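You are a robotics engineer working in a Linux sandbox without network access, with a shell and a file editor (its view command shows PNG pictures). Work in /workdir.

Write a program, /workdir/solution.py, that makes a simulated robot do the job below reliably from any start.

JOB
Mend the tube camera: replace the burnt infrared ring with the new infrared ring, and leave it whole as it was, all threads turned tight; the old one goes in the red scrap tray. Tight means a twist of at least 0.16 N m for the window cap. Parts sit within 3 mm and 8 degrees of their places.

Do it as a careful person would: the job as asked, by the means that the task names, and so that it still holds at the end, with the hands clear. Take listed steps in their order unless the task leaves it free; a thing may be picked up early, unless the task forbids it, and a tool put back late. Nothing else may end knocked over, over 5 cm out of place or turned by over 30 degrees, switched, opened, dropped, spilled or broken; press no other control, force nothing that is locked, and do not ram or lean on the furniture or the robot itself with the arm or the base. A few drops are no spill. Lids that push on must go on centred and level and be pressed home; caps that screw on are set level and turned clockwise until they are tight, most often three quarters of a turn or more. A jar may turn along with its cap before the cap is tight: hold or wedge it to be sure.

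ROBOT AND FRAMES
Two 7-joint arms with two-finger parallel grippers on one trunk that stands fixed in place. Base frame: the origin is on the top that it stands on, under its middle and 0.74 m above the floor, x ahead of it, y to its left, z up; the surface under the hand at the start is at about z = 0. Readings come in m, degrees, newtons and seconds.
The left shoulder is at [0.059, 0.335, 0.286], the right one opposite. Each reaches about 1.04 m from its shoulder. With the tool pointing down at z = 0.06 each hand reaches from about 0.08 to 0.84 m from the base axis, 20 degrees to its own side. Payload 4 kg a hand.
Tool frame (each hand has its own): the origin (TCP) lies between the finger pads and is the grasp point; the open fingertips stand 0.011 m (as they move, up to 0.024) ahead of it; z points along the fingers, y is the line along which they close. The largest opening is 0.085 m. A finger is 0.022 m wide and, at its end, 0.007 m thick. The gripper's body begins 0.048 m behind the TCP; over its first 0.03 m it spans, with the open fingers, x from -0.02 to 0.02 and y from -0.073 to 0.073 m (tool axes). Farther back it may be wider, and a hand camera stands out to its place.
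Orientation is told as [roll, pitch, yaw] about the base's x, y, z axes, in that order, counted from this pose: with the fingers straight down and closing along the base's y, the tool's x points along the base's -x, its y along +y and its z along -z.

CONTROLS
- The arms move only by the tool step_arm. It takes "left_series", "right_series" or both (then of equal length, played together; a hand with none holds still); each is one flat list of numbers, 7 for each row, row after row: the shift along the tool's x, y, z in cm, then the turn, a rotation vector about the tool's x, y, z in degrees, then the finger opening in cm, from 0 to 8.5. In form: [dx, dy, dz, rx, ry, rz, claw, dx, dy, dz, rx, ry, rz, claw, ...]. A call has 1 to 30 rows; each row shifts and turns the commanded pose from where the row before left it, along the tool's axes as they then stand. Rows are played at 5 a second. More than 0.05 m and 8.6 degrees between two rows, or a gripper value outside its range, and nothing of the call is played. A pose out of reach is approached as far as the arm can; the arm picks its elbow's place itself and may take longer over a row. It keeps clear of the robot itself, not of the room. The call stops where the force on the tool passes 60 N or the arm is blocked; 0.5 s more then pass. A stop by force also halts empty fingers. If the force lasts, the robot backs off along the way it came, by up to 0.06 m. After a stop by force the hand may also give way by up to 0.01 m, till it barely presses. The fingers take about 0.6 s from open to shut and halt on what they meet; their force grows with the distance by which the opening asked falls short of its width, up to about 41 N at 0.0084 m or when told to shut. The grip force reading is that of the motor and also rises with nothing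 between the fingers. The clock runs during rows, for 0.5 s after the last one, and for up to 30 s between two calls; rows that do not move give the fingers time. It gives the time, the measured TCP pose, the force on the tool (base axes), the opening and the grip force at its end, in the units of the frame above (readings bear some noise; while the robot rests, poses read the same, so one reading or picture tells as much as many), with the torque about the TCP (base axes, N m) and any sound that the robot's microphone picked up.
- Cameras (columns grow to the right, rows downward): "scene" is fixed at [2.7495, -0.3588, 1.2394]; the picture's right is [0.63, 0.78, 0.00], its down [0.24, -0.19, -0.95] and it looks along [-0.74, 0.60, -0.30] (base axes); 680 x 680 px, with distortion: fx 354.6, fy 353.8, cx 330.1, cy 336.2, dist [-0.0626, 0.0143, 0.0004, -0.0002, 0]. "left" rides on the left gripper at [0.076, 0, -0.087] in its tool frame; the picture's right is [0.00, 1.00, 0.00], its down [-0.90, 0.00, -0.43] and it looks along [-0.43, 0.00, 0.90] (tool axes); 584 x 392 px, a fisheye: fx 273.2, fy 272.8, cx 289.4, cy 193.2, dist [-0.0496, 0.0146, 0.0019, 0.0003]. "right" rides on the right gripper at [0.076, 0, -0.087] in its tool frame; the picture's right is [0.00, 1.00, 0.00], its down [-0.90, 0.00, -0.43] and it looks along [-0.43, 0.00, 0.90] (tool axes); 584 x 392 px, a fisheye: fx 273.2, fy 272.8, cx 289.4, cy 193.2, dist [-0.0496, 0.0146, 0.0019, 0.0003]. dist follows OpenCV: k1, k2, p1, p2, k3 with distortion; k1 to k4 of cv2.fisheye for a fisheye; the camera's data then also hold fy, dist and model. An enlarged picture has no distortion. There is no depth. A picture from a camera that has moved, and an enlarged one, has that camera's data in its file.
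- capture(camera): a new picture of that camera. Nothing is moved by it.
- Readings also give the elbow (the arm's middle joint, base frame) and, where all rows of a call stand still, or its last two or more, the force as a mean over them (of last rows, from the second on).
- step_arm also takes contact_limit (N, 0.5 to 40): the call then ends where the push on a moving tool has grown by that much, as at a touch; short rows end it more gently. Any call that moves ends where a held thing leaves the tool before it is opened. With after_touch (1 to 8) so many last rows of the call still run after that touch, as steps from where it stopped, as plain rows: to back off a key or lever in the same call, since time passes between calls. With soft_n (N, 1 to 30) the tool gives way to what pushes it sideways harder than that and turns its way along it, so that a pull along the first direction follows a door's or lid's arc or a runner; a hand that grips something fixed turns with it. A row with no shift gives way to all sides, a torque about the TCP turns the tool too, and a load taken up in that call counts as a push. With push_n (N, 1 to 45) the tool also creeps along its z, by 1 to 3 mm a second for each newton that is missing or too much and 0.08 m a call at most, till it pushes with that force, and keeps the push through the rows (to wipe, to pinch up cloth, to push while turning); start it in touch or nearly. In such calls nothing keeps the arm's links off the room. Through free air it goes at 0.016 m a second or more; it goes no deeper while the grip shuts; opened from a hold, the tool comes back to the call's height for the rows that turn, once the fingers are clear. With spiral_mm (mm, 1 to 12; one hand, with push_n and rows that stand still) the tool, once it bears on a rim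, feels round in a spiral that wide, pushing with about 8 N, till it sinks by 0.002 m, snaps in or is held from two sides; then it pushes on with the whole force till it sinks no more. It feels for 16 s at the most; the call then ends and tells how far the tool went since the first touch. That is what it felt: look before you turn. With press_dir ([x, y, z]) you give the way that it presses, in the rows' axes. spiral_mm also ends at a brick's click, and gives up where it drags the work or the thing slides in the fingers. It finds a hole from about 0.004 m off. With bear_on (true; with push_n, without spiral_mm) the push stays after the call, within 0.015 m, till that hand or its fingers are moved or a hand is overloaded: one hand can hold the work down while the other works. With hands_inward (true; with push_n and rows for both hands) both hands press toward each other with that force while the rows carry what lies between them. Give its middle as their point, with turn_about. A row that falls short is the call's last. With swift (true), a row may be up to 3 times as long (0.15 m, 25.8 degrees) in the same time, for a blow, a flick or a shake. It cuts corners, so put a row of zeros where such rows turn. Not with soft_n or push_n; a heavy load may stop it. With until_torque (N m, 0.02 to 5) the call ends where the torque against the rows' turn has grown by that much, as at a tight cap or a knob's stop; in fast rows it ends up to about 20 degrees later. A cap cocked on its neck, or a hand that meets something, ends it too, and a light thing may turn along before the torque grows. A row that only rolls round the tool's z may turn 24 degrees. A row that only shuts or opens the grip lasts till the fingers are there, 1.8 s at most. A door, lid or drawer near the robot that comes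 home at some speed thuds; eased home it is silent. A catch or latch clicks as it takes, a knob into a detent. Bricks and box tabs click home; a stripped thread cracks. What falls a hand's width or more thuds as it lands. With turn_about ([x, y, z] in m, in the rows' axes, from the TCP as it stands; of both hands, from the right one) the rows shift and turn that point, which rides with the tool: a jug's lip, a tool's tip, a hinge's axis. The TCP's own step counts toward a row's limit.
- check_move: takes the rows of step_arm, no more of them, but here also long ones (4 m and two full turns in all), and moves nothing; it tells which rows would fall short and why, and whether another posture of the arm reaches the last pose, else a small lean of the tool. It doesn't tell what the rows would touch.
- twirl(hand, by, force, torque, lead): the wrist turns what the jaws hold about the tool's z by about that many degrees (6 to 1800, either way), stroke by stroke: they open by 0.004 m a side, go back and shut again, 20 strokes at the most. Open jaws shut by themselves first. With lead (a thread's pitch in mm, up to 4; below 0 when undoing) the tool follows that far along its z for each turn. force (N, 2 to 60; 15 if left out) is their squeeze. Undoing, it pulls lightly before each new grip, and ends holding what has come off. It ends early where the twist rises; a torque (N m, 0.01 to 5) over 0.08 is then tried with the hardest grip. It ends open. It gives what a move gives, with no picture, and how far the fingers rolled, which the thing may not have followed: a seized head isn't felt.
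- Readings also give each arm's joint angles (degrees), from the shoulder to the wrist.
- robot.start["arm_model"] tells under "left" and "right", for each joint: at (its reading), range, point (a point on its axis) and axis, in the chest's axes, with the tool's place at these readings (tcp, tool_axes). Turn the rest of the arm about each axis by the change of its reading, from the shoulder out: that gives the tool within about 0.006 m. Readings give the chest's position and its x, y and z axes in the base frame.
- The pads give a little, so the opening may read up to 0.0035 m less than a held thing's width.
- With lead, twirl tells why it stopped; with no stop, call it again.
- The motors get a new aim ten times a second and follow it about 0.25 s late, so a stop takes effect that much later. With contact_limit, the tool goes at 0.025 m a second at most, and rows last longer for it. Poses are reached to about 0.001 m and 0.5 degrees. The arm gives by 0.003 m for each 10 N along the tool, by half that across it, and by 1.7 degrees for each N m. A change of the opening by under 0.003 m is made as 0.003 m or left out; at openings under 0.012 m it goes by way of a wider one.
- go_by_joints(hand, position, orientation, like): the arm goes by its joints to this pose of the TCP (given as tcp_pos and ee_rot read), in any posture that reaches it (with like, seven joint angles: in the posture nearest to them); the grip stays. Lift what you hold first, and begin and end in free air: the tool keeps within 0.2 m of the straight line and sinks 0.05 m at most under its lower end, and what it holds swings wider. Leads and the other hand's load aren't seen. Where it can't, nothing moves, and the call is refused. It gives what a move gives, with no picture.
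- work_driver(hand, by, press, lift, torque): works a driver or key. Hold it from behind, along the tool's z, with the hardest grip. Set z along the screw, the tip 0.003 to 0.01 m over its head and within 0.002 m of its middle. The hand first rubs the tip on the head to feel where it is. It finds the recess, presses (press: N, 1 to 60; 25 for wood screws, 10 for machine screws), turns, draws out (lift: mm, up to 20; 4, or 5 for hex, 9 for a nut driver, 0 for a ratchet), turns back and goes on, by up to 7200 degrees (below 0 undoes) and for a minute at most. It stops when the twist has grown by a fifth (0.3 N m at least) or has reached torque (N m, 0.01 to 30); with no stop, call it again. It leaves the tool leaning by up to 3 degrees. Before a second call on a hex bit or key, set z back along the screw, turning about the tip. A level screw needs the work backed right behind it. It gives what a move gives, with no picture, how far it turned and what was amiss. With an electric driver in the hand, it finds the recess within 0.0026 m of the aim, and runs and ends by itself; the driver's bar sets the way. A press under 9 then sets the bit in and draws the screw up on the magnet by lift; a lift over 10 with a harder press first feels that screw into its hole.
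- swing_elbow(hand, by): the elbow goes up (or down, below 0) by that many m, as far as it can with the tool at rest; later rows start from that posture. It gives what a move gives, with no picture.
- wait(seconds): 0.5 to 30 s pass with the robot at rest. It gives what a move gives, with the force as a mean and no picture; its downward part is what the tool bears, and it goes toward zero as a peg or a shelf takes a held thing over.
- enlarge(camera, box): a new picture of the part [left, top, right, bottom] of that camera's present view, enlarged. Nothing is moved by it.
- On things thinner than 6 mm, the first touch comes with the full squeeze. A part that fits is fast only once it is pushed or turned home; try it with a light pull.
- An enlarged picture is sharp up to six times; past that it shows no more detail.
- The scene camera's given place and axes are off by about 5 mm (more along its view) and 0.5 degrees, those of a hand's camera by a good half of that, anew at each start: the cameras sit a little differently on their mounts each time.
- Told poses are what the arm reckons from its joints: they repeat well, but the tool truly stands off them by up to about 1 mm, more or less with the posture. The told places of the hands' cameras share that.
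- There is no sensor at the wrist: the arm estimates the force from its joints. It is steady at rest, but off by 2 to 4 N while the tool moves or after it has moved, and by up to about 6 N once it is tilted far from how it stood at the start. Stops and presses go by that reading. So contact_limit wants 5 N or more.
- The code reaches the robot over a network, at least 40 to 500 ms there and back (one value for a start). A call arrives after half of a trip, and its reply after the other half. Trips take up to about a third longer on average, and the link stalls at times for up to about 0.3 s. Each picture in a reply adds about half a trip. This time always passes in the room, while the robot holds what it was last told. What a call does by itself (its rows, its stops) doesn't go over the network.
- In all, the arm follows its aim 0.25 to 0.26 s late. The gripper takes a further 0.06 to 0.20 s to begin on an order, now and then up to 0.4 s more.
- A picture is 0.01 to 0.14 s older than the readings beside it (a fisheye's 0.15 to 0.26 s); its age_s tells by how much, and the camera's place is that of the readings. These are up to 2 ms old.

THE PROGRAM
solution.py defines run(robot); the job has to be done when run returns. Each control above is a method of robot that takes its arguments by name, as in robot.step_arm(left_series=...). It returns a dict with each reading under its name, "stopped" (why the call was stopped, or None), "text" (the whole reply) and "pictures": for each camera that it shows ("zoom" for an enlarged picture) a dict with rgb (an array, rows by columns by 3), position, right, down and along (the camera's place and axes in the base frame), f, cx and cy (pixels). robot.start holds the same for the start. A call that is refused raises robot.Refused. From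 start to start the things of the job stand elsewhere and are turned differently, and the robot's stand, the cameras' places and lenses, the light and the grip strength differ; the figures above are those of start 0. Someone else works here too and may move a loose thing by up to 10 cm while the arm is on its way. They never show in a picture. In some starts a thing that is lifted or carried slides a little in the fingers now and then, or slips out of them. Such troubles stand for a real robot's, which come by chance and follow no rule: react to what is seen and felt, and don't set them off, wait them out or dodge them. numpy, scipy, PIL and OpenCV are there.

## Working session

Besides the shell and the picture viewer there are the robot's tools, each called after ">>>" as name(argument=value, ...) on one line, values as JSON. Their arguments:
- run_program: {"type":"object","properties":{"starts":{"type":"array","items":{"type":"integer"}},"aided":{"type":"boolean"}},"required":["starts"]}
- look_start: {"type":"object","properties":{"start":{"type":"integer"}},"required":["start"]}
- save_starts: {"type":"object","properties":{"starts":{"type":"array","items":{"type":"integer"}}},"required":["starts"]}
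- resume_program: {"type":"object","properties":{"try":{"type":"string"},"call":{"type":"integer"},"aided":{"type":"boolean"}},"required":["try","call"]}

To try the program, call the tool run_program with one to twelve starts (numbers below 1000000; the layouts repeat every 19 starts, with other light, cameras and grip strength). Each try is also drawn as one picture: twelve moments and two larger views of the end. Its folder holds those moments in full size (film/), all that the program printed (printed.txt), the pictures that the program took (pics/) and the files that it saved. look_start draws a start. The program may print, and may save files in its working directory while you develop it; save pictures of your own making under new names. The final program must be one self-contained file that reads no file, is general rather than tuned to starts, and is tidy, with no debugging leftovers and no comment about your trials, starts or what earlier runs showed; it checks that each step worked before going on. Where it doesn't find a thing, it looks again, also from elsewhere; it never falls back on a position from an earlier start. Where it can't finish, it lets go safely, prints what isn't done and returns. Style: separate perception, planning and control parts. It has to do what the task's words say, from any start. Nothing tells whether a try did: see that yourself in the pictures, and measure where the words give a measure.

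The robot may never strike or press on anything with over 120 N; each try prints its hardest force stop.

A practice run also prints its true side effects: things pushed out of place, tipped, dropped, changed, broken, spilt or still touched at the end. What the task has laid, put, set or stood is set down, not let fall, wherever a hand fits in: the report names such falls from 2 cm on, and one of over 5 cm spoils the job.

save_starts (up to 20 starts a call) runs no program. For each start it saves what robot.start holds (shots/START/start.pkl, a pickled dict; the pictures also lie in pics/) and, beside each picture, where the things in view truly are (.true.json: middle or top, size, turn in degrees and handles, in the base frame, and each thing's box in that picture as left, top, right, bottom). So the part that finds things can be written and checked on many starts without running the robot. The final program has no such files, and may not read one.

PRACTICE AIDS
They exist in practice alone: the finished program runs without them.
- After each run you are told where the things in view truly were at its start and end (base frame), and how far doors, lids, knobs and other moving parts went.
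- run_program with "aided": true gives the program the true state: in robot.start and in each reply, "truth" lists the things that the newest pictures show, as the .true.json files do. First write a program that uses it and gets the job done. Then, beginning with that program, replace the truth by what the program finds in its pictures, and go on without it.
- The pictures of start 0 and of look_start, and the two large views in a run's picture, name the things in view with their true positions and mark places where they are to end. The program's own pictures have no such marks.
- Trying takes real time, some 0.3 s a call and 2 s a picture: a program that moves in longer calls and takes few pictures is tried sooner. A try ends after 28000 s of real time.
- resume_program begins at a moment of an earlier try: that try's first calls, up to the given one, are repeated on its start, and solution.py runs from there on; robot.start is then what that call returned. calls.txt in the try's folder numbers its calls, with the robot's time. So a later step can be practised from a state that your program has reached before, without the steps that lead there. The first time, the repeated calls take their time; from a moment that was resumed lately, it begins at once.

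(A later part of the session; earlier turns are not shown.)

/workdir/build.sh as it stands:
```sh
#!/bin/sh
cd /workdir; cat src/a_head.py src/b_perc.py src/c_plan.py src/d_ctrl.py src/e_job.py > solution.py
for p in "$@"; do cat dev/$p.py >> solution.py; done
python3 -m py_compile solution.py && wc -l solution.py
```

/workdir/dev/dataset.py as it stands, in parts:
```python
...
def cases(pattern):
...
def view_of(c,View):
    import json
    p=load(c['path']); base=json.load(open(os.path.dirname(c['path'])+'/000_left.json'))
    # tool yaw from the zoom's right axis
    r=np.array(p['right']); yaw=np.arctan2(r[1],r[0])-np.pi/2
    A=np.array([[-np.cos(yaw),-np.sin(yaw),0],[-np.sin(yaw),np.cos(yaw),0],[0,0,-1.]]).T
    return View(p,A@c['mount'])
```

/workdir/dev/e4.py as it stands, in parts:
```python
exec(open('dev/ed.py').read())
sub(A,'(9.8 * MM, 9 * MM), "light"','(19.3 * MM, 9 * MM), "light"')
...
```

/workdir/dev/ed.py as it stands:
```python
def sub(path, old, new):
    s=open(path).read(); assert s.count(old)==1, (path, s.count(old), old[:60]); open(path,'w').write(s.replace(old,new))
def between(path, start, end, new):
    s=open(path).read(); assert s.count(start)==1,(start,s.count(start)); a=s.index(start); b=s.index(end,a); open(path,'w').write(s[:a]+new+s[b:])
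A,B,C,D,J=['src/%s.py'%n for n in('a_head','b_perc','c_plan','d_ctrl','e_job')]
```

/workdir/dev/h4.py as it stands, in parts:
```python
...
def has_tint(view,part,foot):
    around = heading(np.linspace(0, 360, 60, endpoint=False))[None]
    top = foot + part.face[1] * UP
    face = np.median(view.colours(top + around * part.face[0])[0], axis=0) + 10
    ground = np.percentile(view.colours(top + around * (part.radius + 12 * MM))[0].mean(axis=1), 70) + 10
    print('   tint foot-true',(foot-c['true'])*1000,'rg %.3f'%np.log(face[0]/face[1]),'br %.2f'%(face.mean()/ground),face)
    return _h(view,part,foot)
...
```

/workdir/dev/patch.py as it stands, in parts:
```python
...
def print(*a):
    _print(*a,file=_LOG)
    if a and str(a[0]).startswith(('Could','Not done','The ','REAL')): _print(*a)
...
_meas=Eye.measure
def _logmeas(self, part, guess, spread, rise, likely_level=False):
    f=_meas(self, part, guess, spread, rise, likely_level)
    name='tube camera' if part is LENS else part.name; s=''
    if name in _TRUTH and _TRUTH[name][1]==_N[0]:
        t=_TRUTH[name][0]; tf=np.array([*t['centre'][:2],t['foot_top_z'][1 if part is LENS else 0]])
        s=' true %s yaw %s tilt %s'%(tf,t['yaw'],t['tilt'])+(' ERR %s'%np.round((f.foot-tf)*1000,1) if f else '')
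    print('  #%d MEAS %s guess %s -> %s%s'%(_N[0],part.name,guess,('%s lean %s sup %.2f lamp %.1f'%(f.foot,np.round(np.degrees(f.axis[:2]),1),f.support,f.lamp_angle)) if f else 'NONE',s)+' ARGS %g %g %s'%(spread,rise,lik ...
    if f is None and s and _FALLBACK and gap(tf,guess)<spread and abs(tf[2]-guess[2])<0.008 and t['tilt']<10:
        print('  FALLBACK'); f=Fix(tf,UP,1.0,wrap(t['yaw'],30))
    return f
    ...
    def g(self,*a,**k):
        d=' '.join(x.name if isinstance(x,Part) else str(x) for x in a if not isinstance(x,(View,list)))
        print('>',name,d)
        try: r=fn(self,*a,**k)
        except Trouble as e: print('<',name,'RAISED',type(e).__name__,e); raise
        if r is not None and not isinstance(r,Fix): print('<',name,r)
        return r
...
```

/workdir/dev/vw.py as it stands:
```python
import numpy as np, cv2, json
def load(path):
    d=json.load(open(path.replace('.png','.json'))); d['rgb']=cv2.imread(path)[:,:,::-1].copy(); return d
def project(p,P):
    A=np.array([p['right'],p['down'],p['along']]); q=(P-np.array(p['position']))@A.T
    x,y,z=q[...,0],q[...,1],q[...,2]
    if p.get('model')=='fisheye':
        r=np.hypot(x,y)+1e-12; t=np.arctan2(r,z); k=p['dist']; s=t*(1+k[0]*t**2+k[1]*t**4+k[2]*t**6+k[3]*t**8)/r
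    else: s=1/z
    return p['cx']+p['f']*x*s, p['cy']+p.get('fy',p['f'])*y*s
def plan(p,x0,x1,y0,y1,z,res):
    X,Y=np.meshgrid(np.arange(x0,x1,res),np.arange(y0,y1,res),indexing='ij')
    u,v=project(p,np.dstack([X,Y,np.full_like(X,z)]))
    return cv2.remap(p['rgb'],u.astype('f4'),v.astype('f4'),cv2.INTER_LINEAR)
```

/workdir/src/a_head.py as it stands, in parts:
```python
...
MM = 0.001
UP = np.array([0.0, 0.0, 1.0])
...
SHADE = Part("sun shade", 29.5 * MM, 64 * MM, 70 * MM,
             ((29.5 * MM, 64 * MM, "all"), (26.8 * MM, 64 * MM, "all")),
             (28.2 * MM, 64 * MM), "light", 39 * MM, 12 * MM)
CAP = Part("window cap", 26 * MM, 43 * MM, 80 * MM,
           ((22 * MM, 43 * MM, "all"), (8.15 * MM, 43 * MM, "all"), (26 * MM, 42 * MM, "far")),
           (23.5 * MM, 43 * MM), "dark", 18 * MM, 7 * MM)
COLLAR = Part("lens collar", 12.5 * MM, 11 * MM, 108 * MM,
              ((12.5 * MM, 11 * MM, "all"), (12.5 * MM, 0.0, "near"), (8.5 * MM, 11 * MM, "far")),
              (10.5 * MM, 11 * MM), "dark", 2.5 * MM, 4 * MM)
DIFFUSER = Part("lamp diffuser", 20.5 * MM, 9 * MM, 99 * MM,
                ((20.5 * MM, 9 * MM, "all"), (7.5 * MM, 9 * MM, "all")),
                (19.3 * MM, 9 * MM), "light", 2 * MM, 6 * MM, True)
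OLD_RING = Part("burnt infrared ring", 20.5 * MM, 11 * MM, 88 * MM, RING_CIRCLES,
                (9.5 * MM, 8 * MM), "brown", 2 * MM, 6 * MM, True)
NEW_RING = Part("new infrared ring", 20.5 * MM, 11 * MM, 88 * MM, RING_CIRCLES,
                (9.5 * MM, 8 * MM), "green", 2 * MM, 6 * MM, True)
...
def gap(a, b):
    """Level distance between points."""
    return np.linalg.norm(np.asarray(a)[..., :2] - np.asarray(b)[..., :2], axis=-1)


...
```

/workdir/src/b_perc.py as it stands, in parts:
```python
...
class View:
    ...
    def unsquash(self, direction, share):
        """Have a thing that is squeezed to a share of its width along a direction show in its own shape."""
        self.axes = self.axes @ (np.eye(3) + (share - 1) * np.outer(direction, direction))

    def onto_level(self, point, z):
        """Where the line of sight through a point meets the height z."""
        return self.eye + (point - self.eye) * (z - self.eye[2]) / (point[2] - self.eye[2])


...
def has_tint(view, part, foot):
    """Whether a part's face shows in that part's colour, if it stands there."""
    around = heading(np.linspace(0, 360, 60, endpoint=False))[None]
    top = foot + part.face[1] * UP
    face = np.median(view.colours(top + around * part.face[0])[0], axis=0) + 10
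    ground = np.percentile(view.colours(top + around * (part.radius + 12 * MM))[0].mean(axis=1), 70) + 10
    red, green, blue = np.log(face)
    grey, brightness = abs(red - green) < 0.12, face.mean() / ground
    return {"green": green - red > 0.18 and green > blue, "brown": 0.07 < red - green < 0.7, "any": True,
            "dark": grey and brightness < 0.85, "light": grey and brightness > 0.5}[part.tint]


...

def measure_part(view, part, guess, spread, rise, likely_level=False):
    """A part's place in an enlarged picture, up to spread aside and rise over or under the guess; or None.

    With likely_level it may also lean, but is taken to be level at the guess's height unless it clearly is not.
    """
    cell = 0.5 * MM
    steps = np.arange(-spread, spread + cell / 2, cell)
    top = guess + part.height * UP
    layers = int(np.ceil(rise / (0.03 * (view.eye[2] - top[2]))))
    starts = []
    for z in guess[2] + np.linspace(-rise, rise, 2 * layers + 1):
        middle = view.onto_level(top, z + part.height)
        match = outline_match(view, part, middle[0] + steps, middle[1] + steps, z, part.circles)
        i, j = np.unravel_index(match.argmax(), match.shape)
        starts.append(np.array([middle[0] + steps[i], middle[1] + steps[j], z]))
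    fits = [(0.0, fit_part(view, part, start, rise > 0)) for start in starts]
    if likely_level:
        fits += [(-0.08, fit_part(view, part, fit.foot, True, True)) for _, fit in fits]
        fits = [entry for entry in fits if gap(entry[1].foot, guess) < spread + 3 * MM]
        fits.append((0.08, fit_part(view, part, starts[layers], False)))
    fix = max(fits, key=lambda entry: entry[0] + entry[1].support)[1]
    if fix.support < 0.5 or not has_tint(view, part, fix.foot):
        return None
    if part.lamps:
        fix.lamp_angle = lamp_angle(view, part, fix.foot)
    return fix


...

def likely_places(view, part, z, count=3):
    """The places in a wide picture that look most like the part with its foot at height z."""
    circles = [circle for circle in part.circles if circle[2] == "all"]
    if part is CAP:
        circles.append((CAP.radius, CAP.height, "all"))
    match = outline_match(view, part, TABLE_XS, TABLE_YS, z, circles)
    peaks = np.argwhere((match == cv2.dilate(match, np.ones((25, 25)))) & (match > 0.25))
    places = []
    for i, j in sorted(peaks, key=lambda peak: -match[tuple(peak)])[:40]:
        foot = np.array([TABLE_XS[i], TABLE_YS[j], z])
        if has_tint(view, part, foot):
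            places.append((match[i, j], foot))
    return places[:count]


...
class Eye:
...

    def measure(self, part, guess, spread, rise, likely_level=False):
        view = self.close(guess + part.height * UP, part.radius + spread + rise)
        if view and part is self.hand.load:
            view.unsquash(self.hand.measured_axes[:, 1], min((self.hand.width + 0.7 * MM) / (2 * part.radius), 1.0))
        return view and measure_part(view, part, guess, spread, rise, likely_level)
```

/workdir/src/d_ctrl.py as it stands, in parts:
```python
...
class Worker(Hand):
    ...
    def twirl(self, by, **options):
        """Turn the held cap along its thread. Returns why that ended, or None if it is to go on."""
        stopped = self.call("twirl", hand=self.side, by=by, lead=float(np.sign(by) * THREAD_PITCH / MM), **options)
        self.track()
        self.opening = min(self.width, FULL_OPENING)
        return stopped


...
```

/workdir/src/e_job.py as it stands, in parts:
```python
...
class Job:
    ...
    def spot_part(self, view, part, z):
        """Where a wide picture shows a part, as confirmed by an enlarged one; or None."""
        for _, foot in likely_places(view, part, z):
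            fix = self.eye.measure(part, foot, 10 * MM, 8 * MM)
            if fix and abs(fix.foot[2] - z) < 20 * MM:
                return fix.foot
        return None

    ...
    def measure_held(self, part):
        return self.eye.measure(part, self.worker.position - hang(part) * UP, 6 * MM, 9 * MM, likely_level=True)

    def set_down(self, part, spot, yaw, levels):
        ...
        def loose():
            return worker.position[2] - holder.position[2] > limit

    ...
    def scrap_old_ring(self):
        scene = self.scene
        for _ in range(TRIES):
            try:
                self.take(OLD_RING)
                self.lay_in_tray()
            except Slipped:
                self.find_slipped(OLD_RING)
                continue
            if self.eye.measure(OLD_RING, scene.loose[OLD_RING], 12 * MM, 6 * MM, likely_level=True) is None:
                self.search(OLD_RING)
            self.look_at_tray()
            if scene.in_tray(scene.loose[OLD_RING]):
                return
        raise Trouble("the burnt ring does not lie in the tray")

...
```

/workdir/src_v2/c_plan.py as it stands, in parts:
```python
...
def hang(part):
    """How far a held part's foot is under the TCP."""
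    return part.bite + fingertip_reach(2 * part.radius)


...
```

```bash
cd /workdir && cp -r src src_v3 && python3 - <<'EOF'
exec(open('dev/ed.py').read())
sub(B,'''    grey, brightness = abs(red - green) < 0.12, face.mean() / ground
    return {"green": green - red > 0.18 and green > blue, "brown": 0.07 < red - green < 0.7, "any": True,
            "dark": grey and brightness < 0.85, "light": grey and brightness > 0.5}[part.tint]
''','''    hue, brightness = red - green, face.mean() / ground
    return {"green": hue < -0.18 and green > blue, "brown": 0.06 < hue < 0.7, "any": True,
            "dark": abs(hue) < 0.17 and brightness < 0.85, "light": abs(hue) < 0.13 and brightness > 0.5}[part.tint]
''')
sub(B,'''def measure_part(view, part, guess, spread, rise, likely_level=False):
    """A part's place in an enlarged picture, up to spread aside and rise over or under the guess; or None.

    With likely_level it may also lean, but is taken to be level at the guess's height unless it clearly is not.
    """''','''def measure_part(view, part, guess, spread, rise, handled=False):
    """A part's place in an enlarged picture, up to spread aside and rise over or under the guess; or None.

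    A part that is being handled may have slid up or down and may lean, but it is taken to be level and at the
    guess's height unless it clearly is not.
    """''')
sub(B,'''        middle = view.onto_level(top, z + part.height)
''','''        middle = top if handled else view.onto_level(top, z + part.height)
''')
sub(B,'''    if likely_level:
''','''    if handled:
''')
sub(B,'''    if fix.support < 0.5 or not has_tint(view, part, fix.foot):
''','''    if fix.support < 0.5 or not (handled or has_tint(view, part, fix.foot)):
''')
sub(B,'''    def measure(self, part, guess, spread, rise, likely_level=False):''','''    def measure(self, part, guess, spread, rise, handled=False):''')
sub(B,'''guess, spread, rise, likely_level)''','''guess, spread, rise, handled)''')
sub(J,'''        return self.eye.measure(part, self.worker.position - hang(part) * UP, 6 * MM, 9 * MM, likely_level=True)
''','''        """Where the held part really hangs, or None."""
        guess = self.worker.position - hang(part) * UP
        return (self.eye.measure(part, guess, 6 * MM, 9 * MM, handled=True)
                or self.eye.measure(part, guess - 12 * MM * UP, 9 * MM, 9 * MM, handled=True))
''')
sub(J,'''12 * MM, 6 * MM, likely_level=True) is None''','''12 * MM, 6 * MM, handled=True) is None''')
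sub(J,'''        for _, foot in likely_places(view, part, z):
            fix = self.eye.measure(part, foot, 10 * MM, 8 * MM)
''','''        others = [foot for other, foot in self.scene.loose.items() if other is not part]
        for foot in likely_places(view, part, z, others):
            fix = self.eye.measure(part, foot, 10 * MM, 8 * MM)
''')
sub(B,'''def likely_places(view, part, z, count=3):
    """The places in a wide picture that look most like the part with its foot at height z."""''','''def likely_places(view, part, z, taken, count=3):
    """The places in a wide picture, other than those taken, that look most like the part standing at height z."""''')
sub(B,'''        if has_tint(view, part, foot):
            places.append((match[i, j], foot))
''','''        if has_tint(view, part, foot) and all(gap(foot, other) > 10 * MM for other in taken):
            places.append(foot)
''')
EOF
sed -i 's/likely_level/handled/g' dev/patch.py
cat > dev/h5.py <<'EOF'
import sys,re; sys.path.insert(0,'dev')
import numpy as np
src=''.join(open('src/%s.py'%n).read() for n in('a_head','b_perc'))
exec(src)
from dataset import cases, view_of
from vw import load
np.set_printoptions(precision=1, suppress=True, linewidth=200)
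P={p.name:p for p in (SHADE,CAP,COLLAR,DIFFUSER,OLD_RING,NEW_RING)}
def width_at(c):
    w=None
    for l in open('runs/%s/log.txt'%c['run']):
        m=re.match(r'\s+#(\d+) T\d+ t\d+ l .* w([\d.]+) g([\d.]+)',l)
        if m and int(m.group(1))<c['n']: w=(float(m.group(2)),float(m.group(3)))
    return w
def one(c):
    part=P[c['name']]; w,g=width_at(c)
    r=np.array(load(c['path'])['right']); r[2]=0; r/=np.linalg.norm(r)
    v=view_of(c,View)
    if g>1: v.unsquash(r,min((w+0.7)/2000/part.radius,1))
    f=measure_part(v,part,c['guess'],*c['args'])
    return c,f
from multiprocessing import Pool
cs=[c for c in cases('runs/02[23]_*') if c['name'] in P and c['args'] and c['args'][2] and c['true'] is not None]
res={}
for c,f in Pool(4).map(one,cs):
    if f is None: print('NONE',c['run'],c['n'],c['name']); continue
    e=(f.foot-c['true'])*1000; res.setdefault(c['name'],[]).append([*e,f.support])
    if c['found'] is None or np.linalg.norm(f.foot-c['found'])>0.0012: print(c['run'],c['n'],c['name'],'err',e,'old',None if c['found'] is None else (c['found']-c['true'])*1000,round(f.support,2))
for k,v in res.items():
    v=np.array(v); print(k,len(v),v[:,:3].mean(0),v[:,:3].std(0),np.abs(v[:,:3]).max(0),v[:,3].min().round(2))
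EOF
nproc; time python3 dev/h5.py
```

```text
2
023_start42 92 window cap err [ 0.1 -0.1  0.9] old None 0.84
023_start42 98 window cap err [-1.2 -0.1  2. ] old None 0.87
023_start50 153 burnt infrared ring err [ 0.3 -0.8  1.2] old [-0.3 -0.1  0.1] 0.88
023_start51 88 window cap err [-0.4  1.2  0.5] old None 0.89
023_start74 90 window cap err [-0.1  1.5  0.1] old None 0.89
sun shade 24 [-0.   0.1  0.4] [0.5 0.4 0.5] [1.1 0.8 1.6] 0.82
window cap 25 [0.  0.3 0.8] [0.7 0.5 0.6] [1.3 1.5 2.4] 0.72
lens collar 24 [-0.2  0.4 -0.1] [0.6 0.6 0.6] [1.2 1.8 1.5] 0.81
lamp diffuser 24 [-0.1  0.2  0.3] [0.6 0.5 0.5] [1.4 1.  1.3] 0.73
burnt infrared ring 24 [-0.   0.1  0.7] [0.6 0.6 1.1] [1.1 1.1 4.7] 0.82
new infrared ring 12 [0.1 0.1 0.7] [0.6 0.5 0.5] [1.  0.9 1.4] 0.83
real	0m19.208s
user	0m37.273s
sys	0m0.435s
```

```bash
cd /workdir && cat dev/x1.py; awk '/^> install window cap/,/^> install sun shade/' runs/023_start48/log.txt | awk '/^> slide_on/,0' | cut -c1-520; sed -n '236,252p' runs/023_start48/calls.txt; head -3 runs/023_start48/calls.txt; ls runs/023_start48
```

```text
def run(robot):
    j=Job(robot)
    for h in (j.holder,j.worker):
        a=h.reading('joint angles'); t=h.reply['time']; h.get_ready(); _print(h.side,a.round(),'->',h.reading('joint angles').round(),h.position,h.reading('ee_rot'),'%.1fs'%(h.reply['time']-t),h.reply['stopped'])
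> slide_on window cap
   #234 T1562 t435 l step n4  p[0.5972 0.2096 0.1829] r[ 0.1  0.  90. ] F[-1.2  0.1  0.1] Tz-0.04 w52.1 g33.7 j7 67  
   #235 T1574 t438 l step n6  p[ 0.5469 -0.0064  0.1828] r[-0.3  0.1 89.9] F[-1.5 -0.3  0.6] Tz0.04 w52.1 g34.2 j7 46  
  #237 MEAS lens guess [ 0.5459 -0.0662  0.1245] -> [ 0.5463 -0.0664  0.1245] lean [0. 0.] sup 1.00 lamp 0.0 true [ 0.545 -0.066  0.125] yaw 94.0 tilt 0 ERR [ 1.3 -0.4 -0.5] ARGS 0.008 0 False
  #239 MEAS window cap guess [ 0.5468 -0.0064  0.1443] -> [ 0.5473 -0.0061  0.1443] lean [0. 0.] sup 0.87 lamp 0.0 true [ 0.546 -0.007  0.144] yaw -86.0 tilt 0 ERR [1.3 0.9 0.3] ARGS 0.006 0.009 True
   #240 T1592 t442 l step n2  p[ 0.5466 -0.066   0.1818] r[-0.1 -0.1 90. ] F[-1.8 -0.1  0.4] Tz0.13 w52.1 g34.1 j7 43  
   #241 T1613 t446 l step n20 {'contact_limit': 6.0} p[ 0.5463 -0.066   0.1317] r[-0.1 -0.1 90. ] F[-2.2 -1.4  0.4] Tz0.11 w51.5 g33.8 j7 42 STOP stopped in row 2 
< slide_on True
> tighten_cap 
   #242 T1892 t508 l twir n0 {'by': 1500, 'lead': 1.5, 'force': 20, 'torque': 0.28} p[ 0.5471 -0.0666  0.1308] r[ -0.9  -0.2 -39.7] F[-0.5 -0.6  0.1] Tz0.12 w64.4 g0.0 j7 162  ['fingers rolled: 850.0']
   #243 T2048 t545 l twir n0 {'by': 1500, 'lead': 1.5, 'force': 20, 'torque': 0.28} p[ 0.5458 -0.0658  0.1312] r[  0.8  -0.2 149.3] F[-1.8 -1.3  1.4] Tz-0.08 w65.3 g0.1 j7 -9 STOP the twist at the wrist rose to the torque asked for ['fingers rolled: 219.0']
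< tighten_cap True
   #244 T2053 t546 l step n3  p[ 0.5458 -0.0658  0.1311] r[  0.8  -0.2 149.3] F[-1.8 -1.2  1.4] Tz-0.08 w68.0 g0.1 j7 -9  
   #245 T2056 t547 l step n1  p[ 0.5455 -0.0655  0.1601] r[  0.8  -0.1 149.3] F[-0.1 -1.4  1.2] Tz-0.01 w68.0 g0.1 j7 -9  
   #246 T2063 t549 l step n8  p[ 0.5468 -0.067   0.1761] r[ 0.  0. 90.] F[-1.5 -0.5  0.8] Tz0.06 w68.0 g0.1 j7 44  
  #248 MEAS window cap guess [ 0.5463 -0.0664  0.0915] -> [ 0.5469 -0.0666  0.089 ] lean [0. 0.] sup 1.00 lamp 0.0 true [ 0.546 -0.067  0.089] yaw -85.0 tilt 0 ERR [0.9 0.4 0. ] ARGS 0.008 0.008 False
< fit True
> install sun shade
236 438.9 s wait
237 438.9 s enlarge
238 440.1 s wait
239 440.1 s enlarge
240 441.6 s step_arm
241 446.2 s step_arm
242 507.9 s twirl
243 544.8 s twirl
244 545.9 s step_arm
245 546.7 s step_arm
246 548.9 s step_arm
247 549.9 s wait
248 550.0 s enlarge
249 552.9 s step_arm
250 556.0 s step_arm
251 557.1 s wait
252 557.2 s enlarge
1 3.5 s go_by_joints
2 5.3 s go_by_joints
3 6.1 s step_arm
calls.txt
film
film.png
log.txt
pics
printed.txt
solution.py
```

```bash
cd /workdir && cat > dev/x1.py <<'EOF'
def run(robot):
    def cap(r):
        return [(t['centre'],t['yaw'],t['foot_top_z']) for t in r.get('truth',[]) if t.get('name') in('window cap','tube camera')]
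    _print(cap(robot.capture(camera='left')))
    for tq in (0.12,0.17,0.22,0.27,0.35):
        r=robot.twirl(hand='left',by=-20,force=20,torque=tq,lead=-1.5)
        _print(tq,r['stopped'],[l for l in r['text'].split('\n') if 'rolled' in l or 'heard' in l],r['left_ft_torque'],cap(robot.capture(camera='left')))
EOF
./build.sh patch x1
```

```text
1371 solution.py
```

>>> resume_program(try="023_start48", call=244, aided=true)

```text
start 48: the program ran to its end; ended at 594 s after 11 calls; force stops 0; side effects: tube base is still touched; picture: runs/024_start48/film.png
truly, at the start (base frame, m): tube camera middle [0.546, -0.062, 0.067], turned 92.0 degrees; new infrared ring middle [0.543, 0.121, 0.015], turned -79.0 degrees; window cap middle [0.546, -0.062, 0.111], turned 92.0 degrees; sun shade middle [0.546, -0.062, 0.111], turned 92.0 degrees; red scrap tray top [0.446, 0.06, 0.013], turned 81.0 degrees; tube camera leaflet middle [0.199, -0.039, 0.133], turned 83.0 degrees; red scrap tray middle [0.446, 0.06, 0.02], turned 81.0 degrees; grey job board middle [0.522, -0.015, 0.005], turned 91.0 degrees
truly, at the end (base frame, m): tube camera middle [0.546, -0.067, 0.067], turned 96.0 degrees; window cap middle [0.546, -0.067, 0.111], turned -34.0 degrees; sun shade middle [0.451, 0.18, 0.041], turned 93.0 degrees; burnt infrared ring middle [0.447, 0.06, 0.019], turned 44.0 degrees; red scrap tray top [0.446, 0.061, 0.013], turned 81.0 degrees; grey job board middle [0.521, -0.014, 0.005], turned 91.0 degrees; red scrap tray middle [0.446, 0.061, 0.02], turned 81.0 degrees; tube camera leaflet middle [0.199, -0.039, 0.133], turned 83.0 degrees
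[([0.546, -0.067, 0.067], 95.0, [0.009, 0.125]), ([0.546, -0.067, 0.111], -85.0, [0.089, 0.132])]
0.12 the twist at the wrist rose to the torque asked for ['fingers rolled: 0.0'] [-0.05, 0.24, -0.1] [([0.546, -0.067, 0.067], 95.0, [0.009, 0.125]), ([0.546, -0.067, 0.111], -81.0, [0.089, 0.132])]
0.17 the twist at the wrist rose to the torque asked for ['fingers rolled: 0.0'] [-0.01, 0.24, 0.11] [([0.546, -0.067, 0.067], 96.0, [0.009, 0.125]), ([0.546, -0.067, 0.111], -78.0, [0.089, 0.132])]
0.22 the twist at the wrist rose to the torque asked for ['fingers rolled: -2.0'] [0.09, 0.12, 0.03] [([0.546, -0.067, 0.067], 96.0, [0.009, 0.125]), ([0.546, -0.067, 0.111], -74.0, [0.089, 0.132])]
0.27 None ['fingers rolled: -20.0'] [0.2, 0.04, 0.05] [([0.546, -0.067, 0.067], 96.0, [0.009, 0.125]), ([0.546, -0.067, 0.111], -54.0, [0.089, 0.132])]
0.35 None ['fingers rolled: -20.0'] [0.16, -0.05, 0.0] [([0.546, -0.067, 0.067], 96.0, [0.009, 0.125]), ([0.546, -0.067, 0.111], -34.0, [0.089, 0.132])]
```

```bash
cd /workdir && ./build.sh && grep -n "DEV\|truth\|_print" solution.py; python3 -m pyflakes solution.py 2>&1 | head; awk 'length>120' solution.py | head; python3 -c "print([(n,n%19) for n in range(114,152)])"
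```

```text
1303 solution.py
python3.13: No module named pyflakes
[(114, 0), (115, 1), (116, 2), (117, 3), (118, 4), (119, 5), (120, 6), (121, 7), (122, 8), (123, 9), (124, 10), (125, 11), (126, 12), (127, 13), (128, 14), (129, 15), (130, 16), (131, 17), (132, 18), (133, 0), (134, 1), (135, 2), (136, 3), (137, 4), (138, 5), (139, 6), (140, 7), (141, 8), (142, 9), (143, 10), (144, 11), (145, 12), (146, 13), (147, 14), (148, 15), (149, 16), (150, 17), (151, 18)]
```

>>> run_program(starts=[115,116,120,125,128,129,132,114,121,126,131,118])

```text
start 115: the program ran to its end; ended at 607 s after 261 calls; force stops 0; side effects: none; picture: runs/025_start115/film.png
truly, at the start (base frame, m): tube camera middle [0.506, -0.079, 0.067], turned 61.0 degrees; new infrared ring middle [0.404, -0.021, 0.015], turned 22.0 degrees; window cap middle [0.506, -0.079, 0.111], turned 61.0 degrees; sun shade middle [0.506, -0.079, 0.111], turned 61.0 degrees; red scrap tray top [0.536, 0.099, 0.013], turned -96.0 degrees; red scrap tray middle [0.536, 0.099, 0.02], turned -96.0 degrees; grey job board middle [0.516, -0.025, 0.005], turned 88.0 degrees; tube camera leaflet middle [0.205, -0.012, 0.133], turned 89.0 degrees
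truly, at the end (base frame, m): tube camera middle [0.508, -0.085, 0.067], turned 56.0 degrees; new infrared ring middle [0.509, -0.084, 0.103], turned 29.0 degrees; lamp diffuser middle [0.509, -0.084, 0.113], turned 56.0 degrees; lens collar middle [0.509, -0.085, 0.123], turned 57.0 degrees; window cap middle [0.508, -0.085, 0.111], turned 54.0 degrees; sun shade middle [0.508, -0.085, 0.111], turned 59.0 degrees; burnt infrared ring middle [0.538, 0.099, 0.019], turned -2.0 degrees; red scrap tray top [0.536, 0.101, 0.013], turned -96.0 degrees; grey job board middle [0.516, -0.024, 0.005], turned 88.0 degrees; red scrap tray middle [0.536, 0.101, 0.02], turned -96.0 degrees; tube camera leaflet middle [0.205, -0.012, 0.133], turned 89.0 degrees; orange t-shirt middle [0.189, -0.519, 0.046], its own corners (two of the hem, then the upper outer ends) [[0.145, -0.618, 0.002], [0.164, -0.585, 0.001], [0.229, -0.616, 0.03], [0.214, -0.616, 0.004]], the middle of its top edge [0.21, -0.46, 0.078], 12% lying open
The tube camera is mended and the burnt ring lies in the scrap tray.

start 116: the program ran to its end; ended at 678 s after 267 calls; force stops 0; side effects: none; picture: runs/025_start116/film.png
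truly, at the start (base frame, m): tube camera middle [0.468, -0.016, 0.067], turned 51.0 degrees; new infrared ring middle [0.651, 0.058, 0.015], turned -6.0 degrees; window cap middle [0.468, -0.016, 0.111], turned 51.0 degrees; sun shade middle [0.468, -0.016, 0.111], turned 51.0 degrees; red scrap tray top [0.546, 0.117, 0.013], turned 91.0 degrees; red scrap tray middle [0.546, 0.117, 0.02], turned 91.0 degrees; tube camera leaflet middle [0.219, -0.066, 0.133], turned 85.0 degrees; grey job board middle [0.519, -0.112, 0.005], turned 91.0 degrees
truly, at the end (base frame, m): tube camera middle [0.471, -0.023, 0.067], turned 57.0 degrees; new infrared ring middle [0.472, -0.023, 0.103], turned -62.0 degrees; lamp diffuser middle [0.472, -0.023, 0.113], turned 58.0 degrees; lens collar middle [0.471, -0.023, 0.123], turned 48.0 degrees; window cap middle [0.471, -0.023, 0.111], turned 47.0 degrees; sun shade middle [0.471, -0.023, 0.111], turned 55.0 degrees; burnt infrared ring middle [0.546, 0.117, 0.019], turned 17.0 degrees; red scrap tray top [0.547, 0.118, 0.013], turned 91.0 degrees; grey job board middle [0.519, -0.11, 0.005], turned 91.0 degrees; tube camera leaflet middle [0.219, -0.066, 0.133], turned 85.0 degrees; red scrap tray middle [0.547, 0.118, 0.02], turned 91.0 degrees
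The tube camera is mended and the burnt ring lies in the scrap tray.

start 120: the program ran to its end; ended at 674 s after 268 calls; force stops 0; side effects: none; picture: runs/025_start120/film.png
truly, at the start (base frame, m): tube camera middle [0.463, 0.05, 0.067], turned 107.0 degrees; new infrared ring middle [0.563, 0.079, 0.015], turned 145.0 degrees; window cap middle [0.463, 0.05, 0.111], turned 107.0 degrees; sun shade middle [0.463, 0.05, 0.111], turned 107.0 degrees; red scrap tray top [0.583, 0.195, 0.013], turned -106.0 degrees; tube camera leaflet middle [0.211, 0.021, 0.133], turned 79.0 degrees; grey job board middle [0.507, -0.026, 0.005], turned 89.0 degrees; red scrap tray middle [0.583, 0.195, 0.02], turned -106.0 degrees
truly, at the end (base frame, m): tube camera middle [0.459, 0.043, 0.067], turned 102.0 degrees; new infrared ring middle [0.459, 0.043, 0.103], turned -17.0 degrees; lamp diffuser middle [0.459, 0.043, 0.113], turned 104.0 degrees; lens collar middle [0.459, 0.043, 0.123], turned 99.0 degrees; window cap middle [0.459, 0.043, 0.111], turned -75.0 degrees; sun shade middle [0.459, 0.043, 0.111], turned 103.0 degrees; burnt infrared ring middle [0.583, 0.197, 0.019], turned 46.0 degrees; red scrap tray top [0.583, 0.197, 0.013], turned -106.0 degrees; grey job board middle [0.507, -0.024, 0.005], turned 89.0 degrees; tube camera leaflet middle [0.211, 0.021, 0.133], turned 79.0 degrees; red scrap tray middle [0.583, 0.197, 0.02], turned -106.0 degrees
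The tube camera is mended and the burnt ring lies in the scrap tray.

start 125: the program ran to its end; ended at 594 s after 265 calls; force stops 0; side effects: none; picture: runs/025_start125/film.png
truly, at the start (base frame, m): tube camera middle [0.478, -0.058, 0.067], turned 99.0 degrees; new infrared ring middle [0.612, 0.116, 0.015], turned -120.0 degrees; window cap middle [0.478, -0.058, 0.111], turned 99.0 degrees; sun shade middle [0.478, -0.058, 0.111], turned 99.0 degrees; red scrap tray top [0.524, 0.208, 0.013], turned 90.0 degrees; tube camera leaflet middle [0.219, -0.022, 0.133], turned 91.0 degrees; grey job board middle [0.494, -0.02, 0.005], turned 90.0 degrees; red scrap tray middle [0.524, 0.208, 0.02], turned 90.0 degrees
truly, at the end (base frame, m): tube camera middle [0.483, -0.064, 0.067], turned 101.0 degrees; new infrared ring middle [0.484, -0.064, 0.103], turned -107.0 degrees; lamp diffuser middle [0.484, -0.064, 0.113], turned 103.0 degrees; lens collar middle [0.483, -0.064, 0.123], turned 104.0 degrees; window cap middle [0.483, -0.064, 0.111], turned 95.0 degrees; sun shade middle [0.483, -0.064, 0.111], turned 100.0 degrees; burnt infrared ring middle [0.524, 0.208, 0.019], turned 63.0 degrees; red scrap tray top [0.524, 0.209, 0.013], turned 90.0 degrees; grey job board middle [0.494, -0.018, 0.005], turned 90.0 degrees; tube camera leaflet middle [0.219, -0.022, 0.133], turned 91.0 degrees; red scrap tray middle [0.524, 0.209, 0.02], turned 90.0 degrees; orange t-shirt middle [0.189, -0.519, 0.046], its own corners (two of the hem, then the upper outer ends) [[0.145, -0.618, 0.002], [0.165, -0.585, 0.001], [0.229, -0.615, 0.03], [0.214, -0.616, 0.004]], the middle of its top edge [0.211, -0.46, 0.078], 12% lying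 open
The tube camera is mended and the burnt ring lies in the scrap tray.

start 128: the program ran to its end; ended at 692 s after 291 calls; force stops 0; side effects: none; picture: runs/025_start128/film.png
truly, at the start (base frame, m): tube camera middle [0.605, -0.136, 0.067], turned 107.0 degrees; new infrared ring middle [0.623, -0.034, 0.015], turned -166.0 degrees; window cap middle [0.605, -0.136, 0.111], turned 107.0 degrees; sun shade middle [0.605, -0.136, 0.111], turned 107.0 degrees; red scrap tray top [0.509, -0.011, 0.013], turned 109.0 degrees; tube camera leaflet middle [0.215, -0.028, 0.133], turned 94.0 degrees; grey job board middle [0.532, -0.13, 0.005], turned 92.0 degrees; red scrap tray middle [0.509, -0.011, 0.02], turned 109.0 degrees
truly, at the end (base frame, m): tube camera middle [0.604, -0.141, 0.067], turned 102.0 degrees; new infrared ring middle [0.604, -0.141, 0.103], turned -109.0 degrees; lamp diffuser middle [0.604, -0.141, 0.113], turned 115.0 degrees; lens collar middle [0.604, -0.14, 0.123], turned 155.0 degrees; window cap middle [0.604, -0.141, 0.111], turned 99.0 degrees; sun shade middle [0.604, -0.141, 0.111], turned 102.0 degrees; burnt infrared ring middle [0.509, -0.011, 0.019], turned 164.0 degrees; red scrap tray top [0.509, -0.01, 0.013], turned 108.0 degrees; grey job board middle [0.532, -0.13, 0.005], turned 92.0 degrees; red scrap tray middle [0.509, -0.01, 0.02], turned 108.0 degrees; tube camera leaflet middle [0.215, -0.028, 0.133], turned 94.0 degrees
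The tube camera is mended and the burnt ring lies in the scrap tray.

start 129: the program ran to its end; ended at 584 s after 265 calls; force stops 0; side effects: none; picture: runs/025_start129/film.png
truly, at the start (base frame, m): tube camera middle [0.456, -0.052, 0.067], turned 94.0 degrees; new infrared ring middle [0.448, 0.094, 0.015], turned 167.0 degrees; window cap middle [0.456, -0.052, 0.111], turned 94.0 degrees; sun shade middle [0.456, -0.052, 0.111], turned 94.0 degrees; red scrap tray top [0.585, 0.19, 0.013], turned -126.0 degrees; red scrap tray middle [0.585, 0.19, 0.02], turned -126.0 degrees; tube camera leaflet middle [0.219, 0.02, 0.133], turned 78.0 degrees; grey job board middle [0.512, -0.028, 0.005], turned 89.0 degrees
truly, at the end (base frame, m): tube camera middle [0.46, -0.057, 0.067], turned 99.0 degrees; new infrared ring middle [0.46, -0.057, 0.103], turned 131.0 degrees; lamp diffuser middle [0.46, -0.056, 0.113], turned 96.0 degrees; lens collar middle [0.46, -0.057, 0.123], turned 99.0 degrees; window cap middle [0.46, -0.057, 0.111], turned -92.0 degrees; sun shade middle [0.46, -0.057, 0.111], turned 91.0 degrees; burnt infrared ring middle [0.589, 0.195, 0.019], turned 104.0 degrees; red scrap tray top [0.585, 0.191, 0.013], turned -126.0 degrees; grey job board middle [0.512, -0.027, 0.005], turned 89.0 degrees; tube camera leaflet middle [0.219, 0.02, 0.133], turned 78.0 degrees; red scrap tray middle [0.585, 0.191, 0.02], turned -126.0 degrees; orange t-shirt middle [0.189, -0.519, 0.046], its own corners (two of the hem, then the upper outer ends) [[0.145, -0.618, 0.002], [0.164, -0.585, 0.001], [0.229, -0.616, 0.03], [0.214, -0.616, 0.004]], the middle of its top edge [0.21, -0.46, 0.078], 12% lying open
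The tube camera is mended and the burnt ring lies in the scrap tray.

start 132: the program ran to its end; ended at 690 s after 273 calls; force stops 0; side effects: none; picture: runs/025_start132/film.png
truly, at the start (base frame, m): tube camera middle [0.541, -0.046, 0.067], turned 71.0 degrees; new infrared ring middle [0.646, 0.083, 0.015], turned 142.0 degrees; window cap middle [0.541, -0.046, 0.111], turned 71.0 degrees; sun shade middle [0.541, -0.046, 0.111], turned 71.0 degrees; red scrap tray top [0.497, 0.153, 0.013], turned -92.0 degrees; tube camera leaflet middle [0.208, -0.001, 0.133], turned 79.0 degrees; red scrap tray middle [0.497, 0.153, 0.02], turned -92.0 degrees; grey job board middle [0.515, -0.03, 0.005], turned 90.0 degrees
truly, at the end (base frame, m): tube camera middle [0.538, -0.051, 0.067], turned 80.0 degrees; new infrared ring middle [0.538, -0.05, 0.103], turned 143.0 degrees; lamp diffuser middle [0.537, -0.05, 0.113], turned 83.0 degrees; lens collar middle [0.538, -0.051, 0.123], turned 78.0 degrees; window cap middle [0.538, -0.051, 0.111], turned -99.0 degrees; sun shade middle [0.538, -0.051, 0.111], turned 77.0 degrees; burnt infrared ring middle [0.497, 0.153, 0.019], turned 115.0 degrees; red scrap tray top [0.497, 0.155, 0.013], turned -92.0 degrees; grey job board middle [0.515, -0.028, 0.005], turned 90.0 degrees; red scrap tray middle [0.497, 0.155, 0.02], turned -92.0 degrees; tube camera leaflet middle [0.208, -0.001, 0.133], turned 79.0 degrees
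The tube camera is mended and the burnt ring lies in the scrap tray.

start 114: the program ran to its end; ended at 699 s after 261 calls; force stops 0; side effects: none; picture: runs/025_start114/film.png
truly, at the start (base frame, m): tube camera middle [0.441, 0.063, 0.067], turned 104.0 degrees; new infrared ring middle [0.613, 0.021, 0.015], turned 139.0 degrees; window cap middle [0.441, 0.063, 0.111], turned 104.0 degrees; sun shade middle [0.441, 0.063, 0.111], turned 104.0 degrees; red scrap tray top [0.654, 0.136, 0.013], turned 82.0 degrees; grey job board middle [0.516, -0.016, 0.005], turned 89.0 degrees; tube camera leaflet middle [0.21, -0.014, 0.133], turned 95.0 degrees; red scrap tray middle [0.655, 0.136, 0.02], turned 82.0 degrees
truly, at the end (base frame, m): tube camera middle [0.444, 0.06, 0.067], turned 102.0 degrees; new infrared ring middle [0.444, 0.061, 0.103], turned 132.0 degrees; lamp diffuser middle [0.444, 0.061, 0.113], turned 103.0 degrees; lens collar middle [0.444, 0.06, 0.123], turned 105.0 degrees; window cap middle [0.444, 0.06, 0.111], turned 93.0 degrees; sun shade middle [0.444, 0.06, 0.111], turned 101.0 degrees; burnt infrared ring middle [0.664, 0.137, 0.017], turned 53.0 degrees; red scrap tray top [0.661, 0.137, 0.012], turned 82.0 degrees; grey job board middle [0.516, -0.014, 0.005], turned 89.0 degrees; tube camera leaflet middle [0.21, -0.014, 0.133], turned 95.0 degrees; red scrap tray middle [0.662, 0.137, 0.019], turned 82.0 degrees
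The tube camera is mended and the burnt ring lies in the scrap tray.

start 121: the program ran to its end; ended at 676 s after 303 calls; force stops 0; side effects: none; picture: runs/025_start121/film.png
truly, at the start (base frame, m): tube camera middle [0.602, -0.066, 0.067], turned 89.0 degrees; new infrared ring middle [0.521, 0.126, 0.015], turned 28.0 degrees; window cap middle [0.602, -0.066, 0.111], turned 89.0 degrees; sun shade middle [0.602, -0.066, 0.111], turned 89.0 degrees; red scrap tray top [0.44, -0.018, 0.013], turned -165.0 degrees; red scrap tray middle [0.44, -0.018, 0.02], turned -165.0 degrees; tube camera leaflet middle [0.203, 0.029, 0.133], turned 86.0 degrees; grey job board middle [0.534, -0.034, 0.005], turned 91.0 degrees
truly, at the end (base frame, m): tube camera middle [0.598, -0.067, 0.067], turned 97.0 degrees; lens collar middle [0.599, -0.067, 0.123], turned 93.0 degrees; window cap middle [0.598, -0.067, 0.111], turned -81.0 degrees; sun shade middle [0.598, -0.067, 0.111], turned 92.0 degrees; burnt infrared ring middle [0.439, -0.018, 0.019], turned -29.0 degrees; red scrap tray top [0.44, -0.017, 0.013], turned -165.0 degrees; grey job board middle [0.534, -0.033, 0.005], turned 91.0 degrees; red scrap tray middle [0.44, -0.017, 0.02], turned -165.0 degrees; tube camera leaflet middle [0.203, 0.029, 0.133], turned 86.0 degrees
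The tube camera is mended and the burnt ring lies in the scrap tray.

start 126: the program ran to its end; ended at 632 s after 297 calls; force stops 0; side effects: none; picture: runs/025_start126/film.png
truly, at the start (base frame, m): tube camera middle [0.584, -0.064, 0.067], turned 84.0 degrees; new infrared ring middle [0.648, 0.058, 0.015], turned -61.0 degrees; window cap middle [0.584, -0.064, 0.111], turned 84.0 degrees; sun shade middle [0.584, -0.064, 0.111], turned 84.0 degrees; red scrap tray top [0.576, 0.209, 0.013], turned 89.0 degrees; red scrap tray middle [0.576, 0.209, 0.02], turned 89.0 degrees; grey job board middle [0.542, -0.018, 0.005], turned 89.0 degrees; tube camera leaflet middle [0.218, 0.005, 0.133], turned 80.0 degrees
truly, at the end (base frame, m): tube camera middle [0.582, -0.067, 0.067], turned 79.0 degrees; new infrared ring middle [0.583, -0.067, 0.103], turned -97.0 degrees; lamp diffuser middle [0.582, -0.067, 0.113], turned 84.0 degrees; lens collar middle [0.582, -0.067, 0.123], turned 79.0 degrees; window cap middle [0.582, -0.067, 0.111], turned -102.0 degrees; sun shade middle [0.582, -0.067, 0.111], turned 83.0 degrees; burnt infrared ring middle [0.576, 0.21, 0.019], turned 122.0 degrees; red scrap tray top [0.576, 0.211, 0.013], turned 89.0 degrees; grey job board middle [0.541, -0.017, 0.005], turned 89.0 degrees; red scrap tray middle [0.576, 0.211, 0.02], turned 89.0 degrees; tube camera leaflet middle [0.218, 0.005, 0.133], turned 80.0 degrees
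The tube camera is mended and the burnt ring lies in the scrap tray.

start 131: the program ran to its end; ended at 681 s after 280 calls; force stops 0; side effects: none; picture: runs/025_start131/film.png
truly, at the start (base frame, m): tube camera middle [0.455, -0.156, 0.067], turned 49.0 degrees; new infrared ring middle [0.639, 0.078, 0.015], turned 158.0 degrees; window cap middle [0.455, -0.156, 0.111], turned 49.0 degrees; sun shade middle [0.455, -0.156, 0.111], turned 49.0 degrees; red scrap tray top [0.497, 0.031, 0.013], turned 93.0 degrees; red scrap tray middle [0.497, 0.031, 0.02], turned 93.0 degrees; tube camera leaflet middle [0.233, -0.033, 0.133], turned 100.0 degrees; grey job board middle [0.53, -0.128, 0.005], turned 88.0 degrees
truly, at the end (base frame, m): tube camera middle [0.46, -0.162, 0.067], turned 56.0 degrees; new infrared ring middle [0.46, -0.163, 0.103], turned 146.0 degrees; lamp diffuser middle [0.46, -0.163, 0.113], turned 56.0 degrees; lens collar middle [0.46, -0.162, 0.123], turned 57.0 degrees; window cap middle [0.46, -0.162, 0.111], turned 78.0 degrees; sun shade middle [0.46, -0.162, 0.111], turned 47.0 degrees; burnt infrared ring middle [0.497, 0.032, 0.019], turned 15.0 degrees; red scrap tray top [0.496, 0.032, 0.013], turned 92.0 degrees; grey job board middle [0.53, -0.127, 0.005], turned 87.0 degrees; tube camera leaflet middle [0.233, -0.033, 0.133], turned 100.0 degrees; red scrap tray middle [0.496, 0.032, 0.02], turned 92.0 degrees; orange t-shirt middle [0.189, -0.619, 0.046], its own corners (two of the hem, then the upper outer ends) [[0.145, -0.718, 0.002], [0.165, -0.685, 0.001], [0.229, -0.715, 0.03], [0.214, -0.716, 0.004]], the middle of its top edge [0.211, -0.56, 0.078], 12% lying open
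The tube camera is mended and the burnt ring lies in the scrap tray.

start 118: the program ran to its end; ended at 578 s after 265 calls; force stops 0; side effects: none; picture: runs/025_start118/film.png
truly, at the start (base frame, m): tube camera middle [0.491, -0.067, 0.067], turned 98.0 degrees; new infrared ring middle [0.483, 0.079, 0.015], turned -149.0 degrees; window cap middle [0.491, -0.067, 0.111], turned 98.0 degrees; sun shade middle [0.491, -0.067, 0.111], turned 98.0 degrees; red scrap tray top [0.52, 0.184, 0.013], turned 90.0 degrees; red scrap tray middle [0.52, 0.184, 0.02], turned 90.0 degrees; grey job board middle [0.491, -0.045, 0.005], turned 90.0 degrees; tube camera leaflet middle [0.196, -0.015, 0.133], turned 93.0 degrees
truly, at the end (base frame, m): tube camera middle [0.494, -0.072, 0.067], turned 101.0 degrees; new infrared ring middle [0.494, -0.072, 0.103], turned -107.0 degrees; lamp diffuser middle [0.494, -0.072, 0.113], turned 103.0 degrees; lens collar middle [0.494, -0.072, 0.123], turned 99.0 degrees; window cap middle [0.494, -0.072, 0.111], turned -80.0 degrees; sun shade middle [0.494, -0.072, 0.111], turned 96.0 degrees; burnt infrared ring middle [0.521, 0.184, 0.019], turned 61.0 degrees; red scrap tray top [0.52, 0.185, 0.013], turned 90.0 degrees; grey job board middle [0.491, -0.043, 0.005], turned 90.0 degrees; tube camera leaflet middle [0.196, -0.015, 0.133], turned 93.0 degrees; red scrap tray middle [0.52, 0.185, 0.02], turned 90.0 degrees
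The tube camera is mended and the burnt ring lies in the scrap tray.
```

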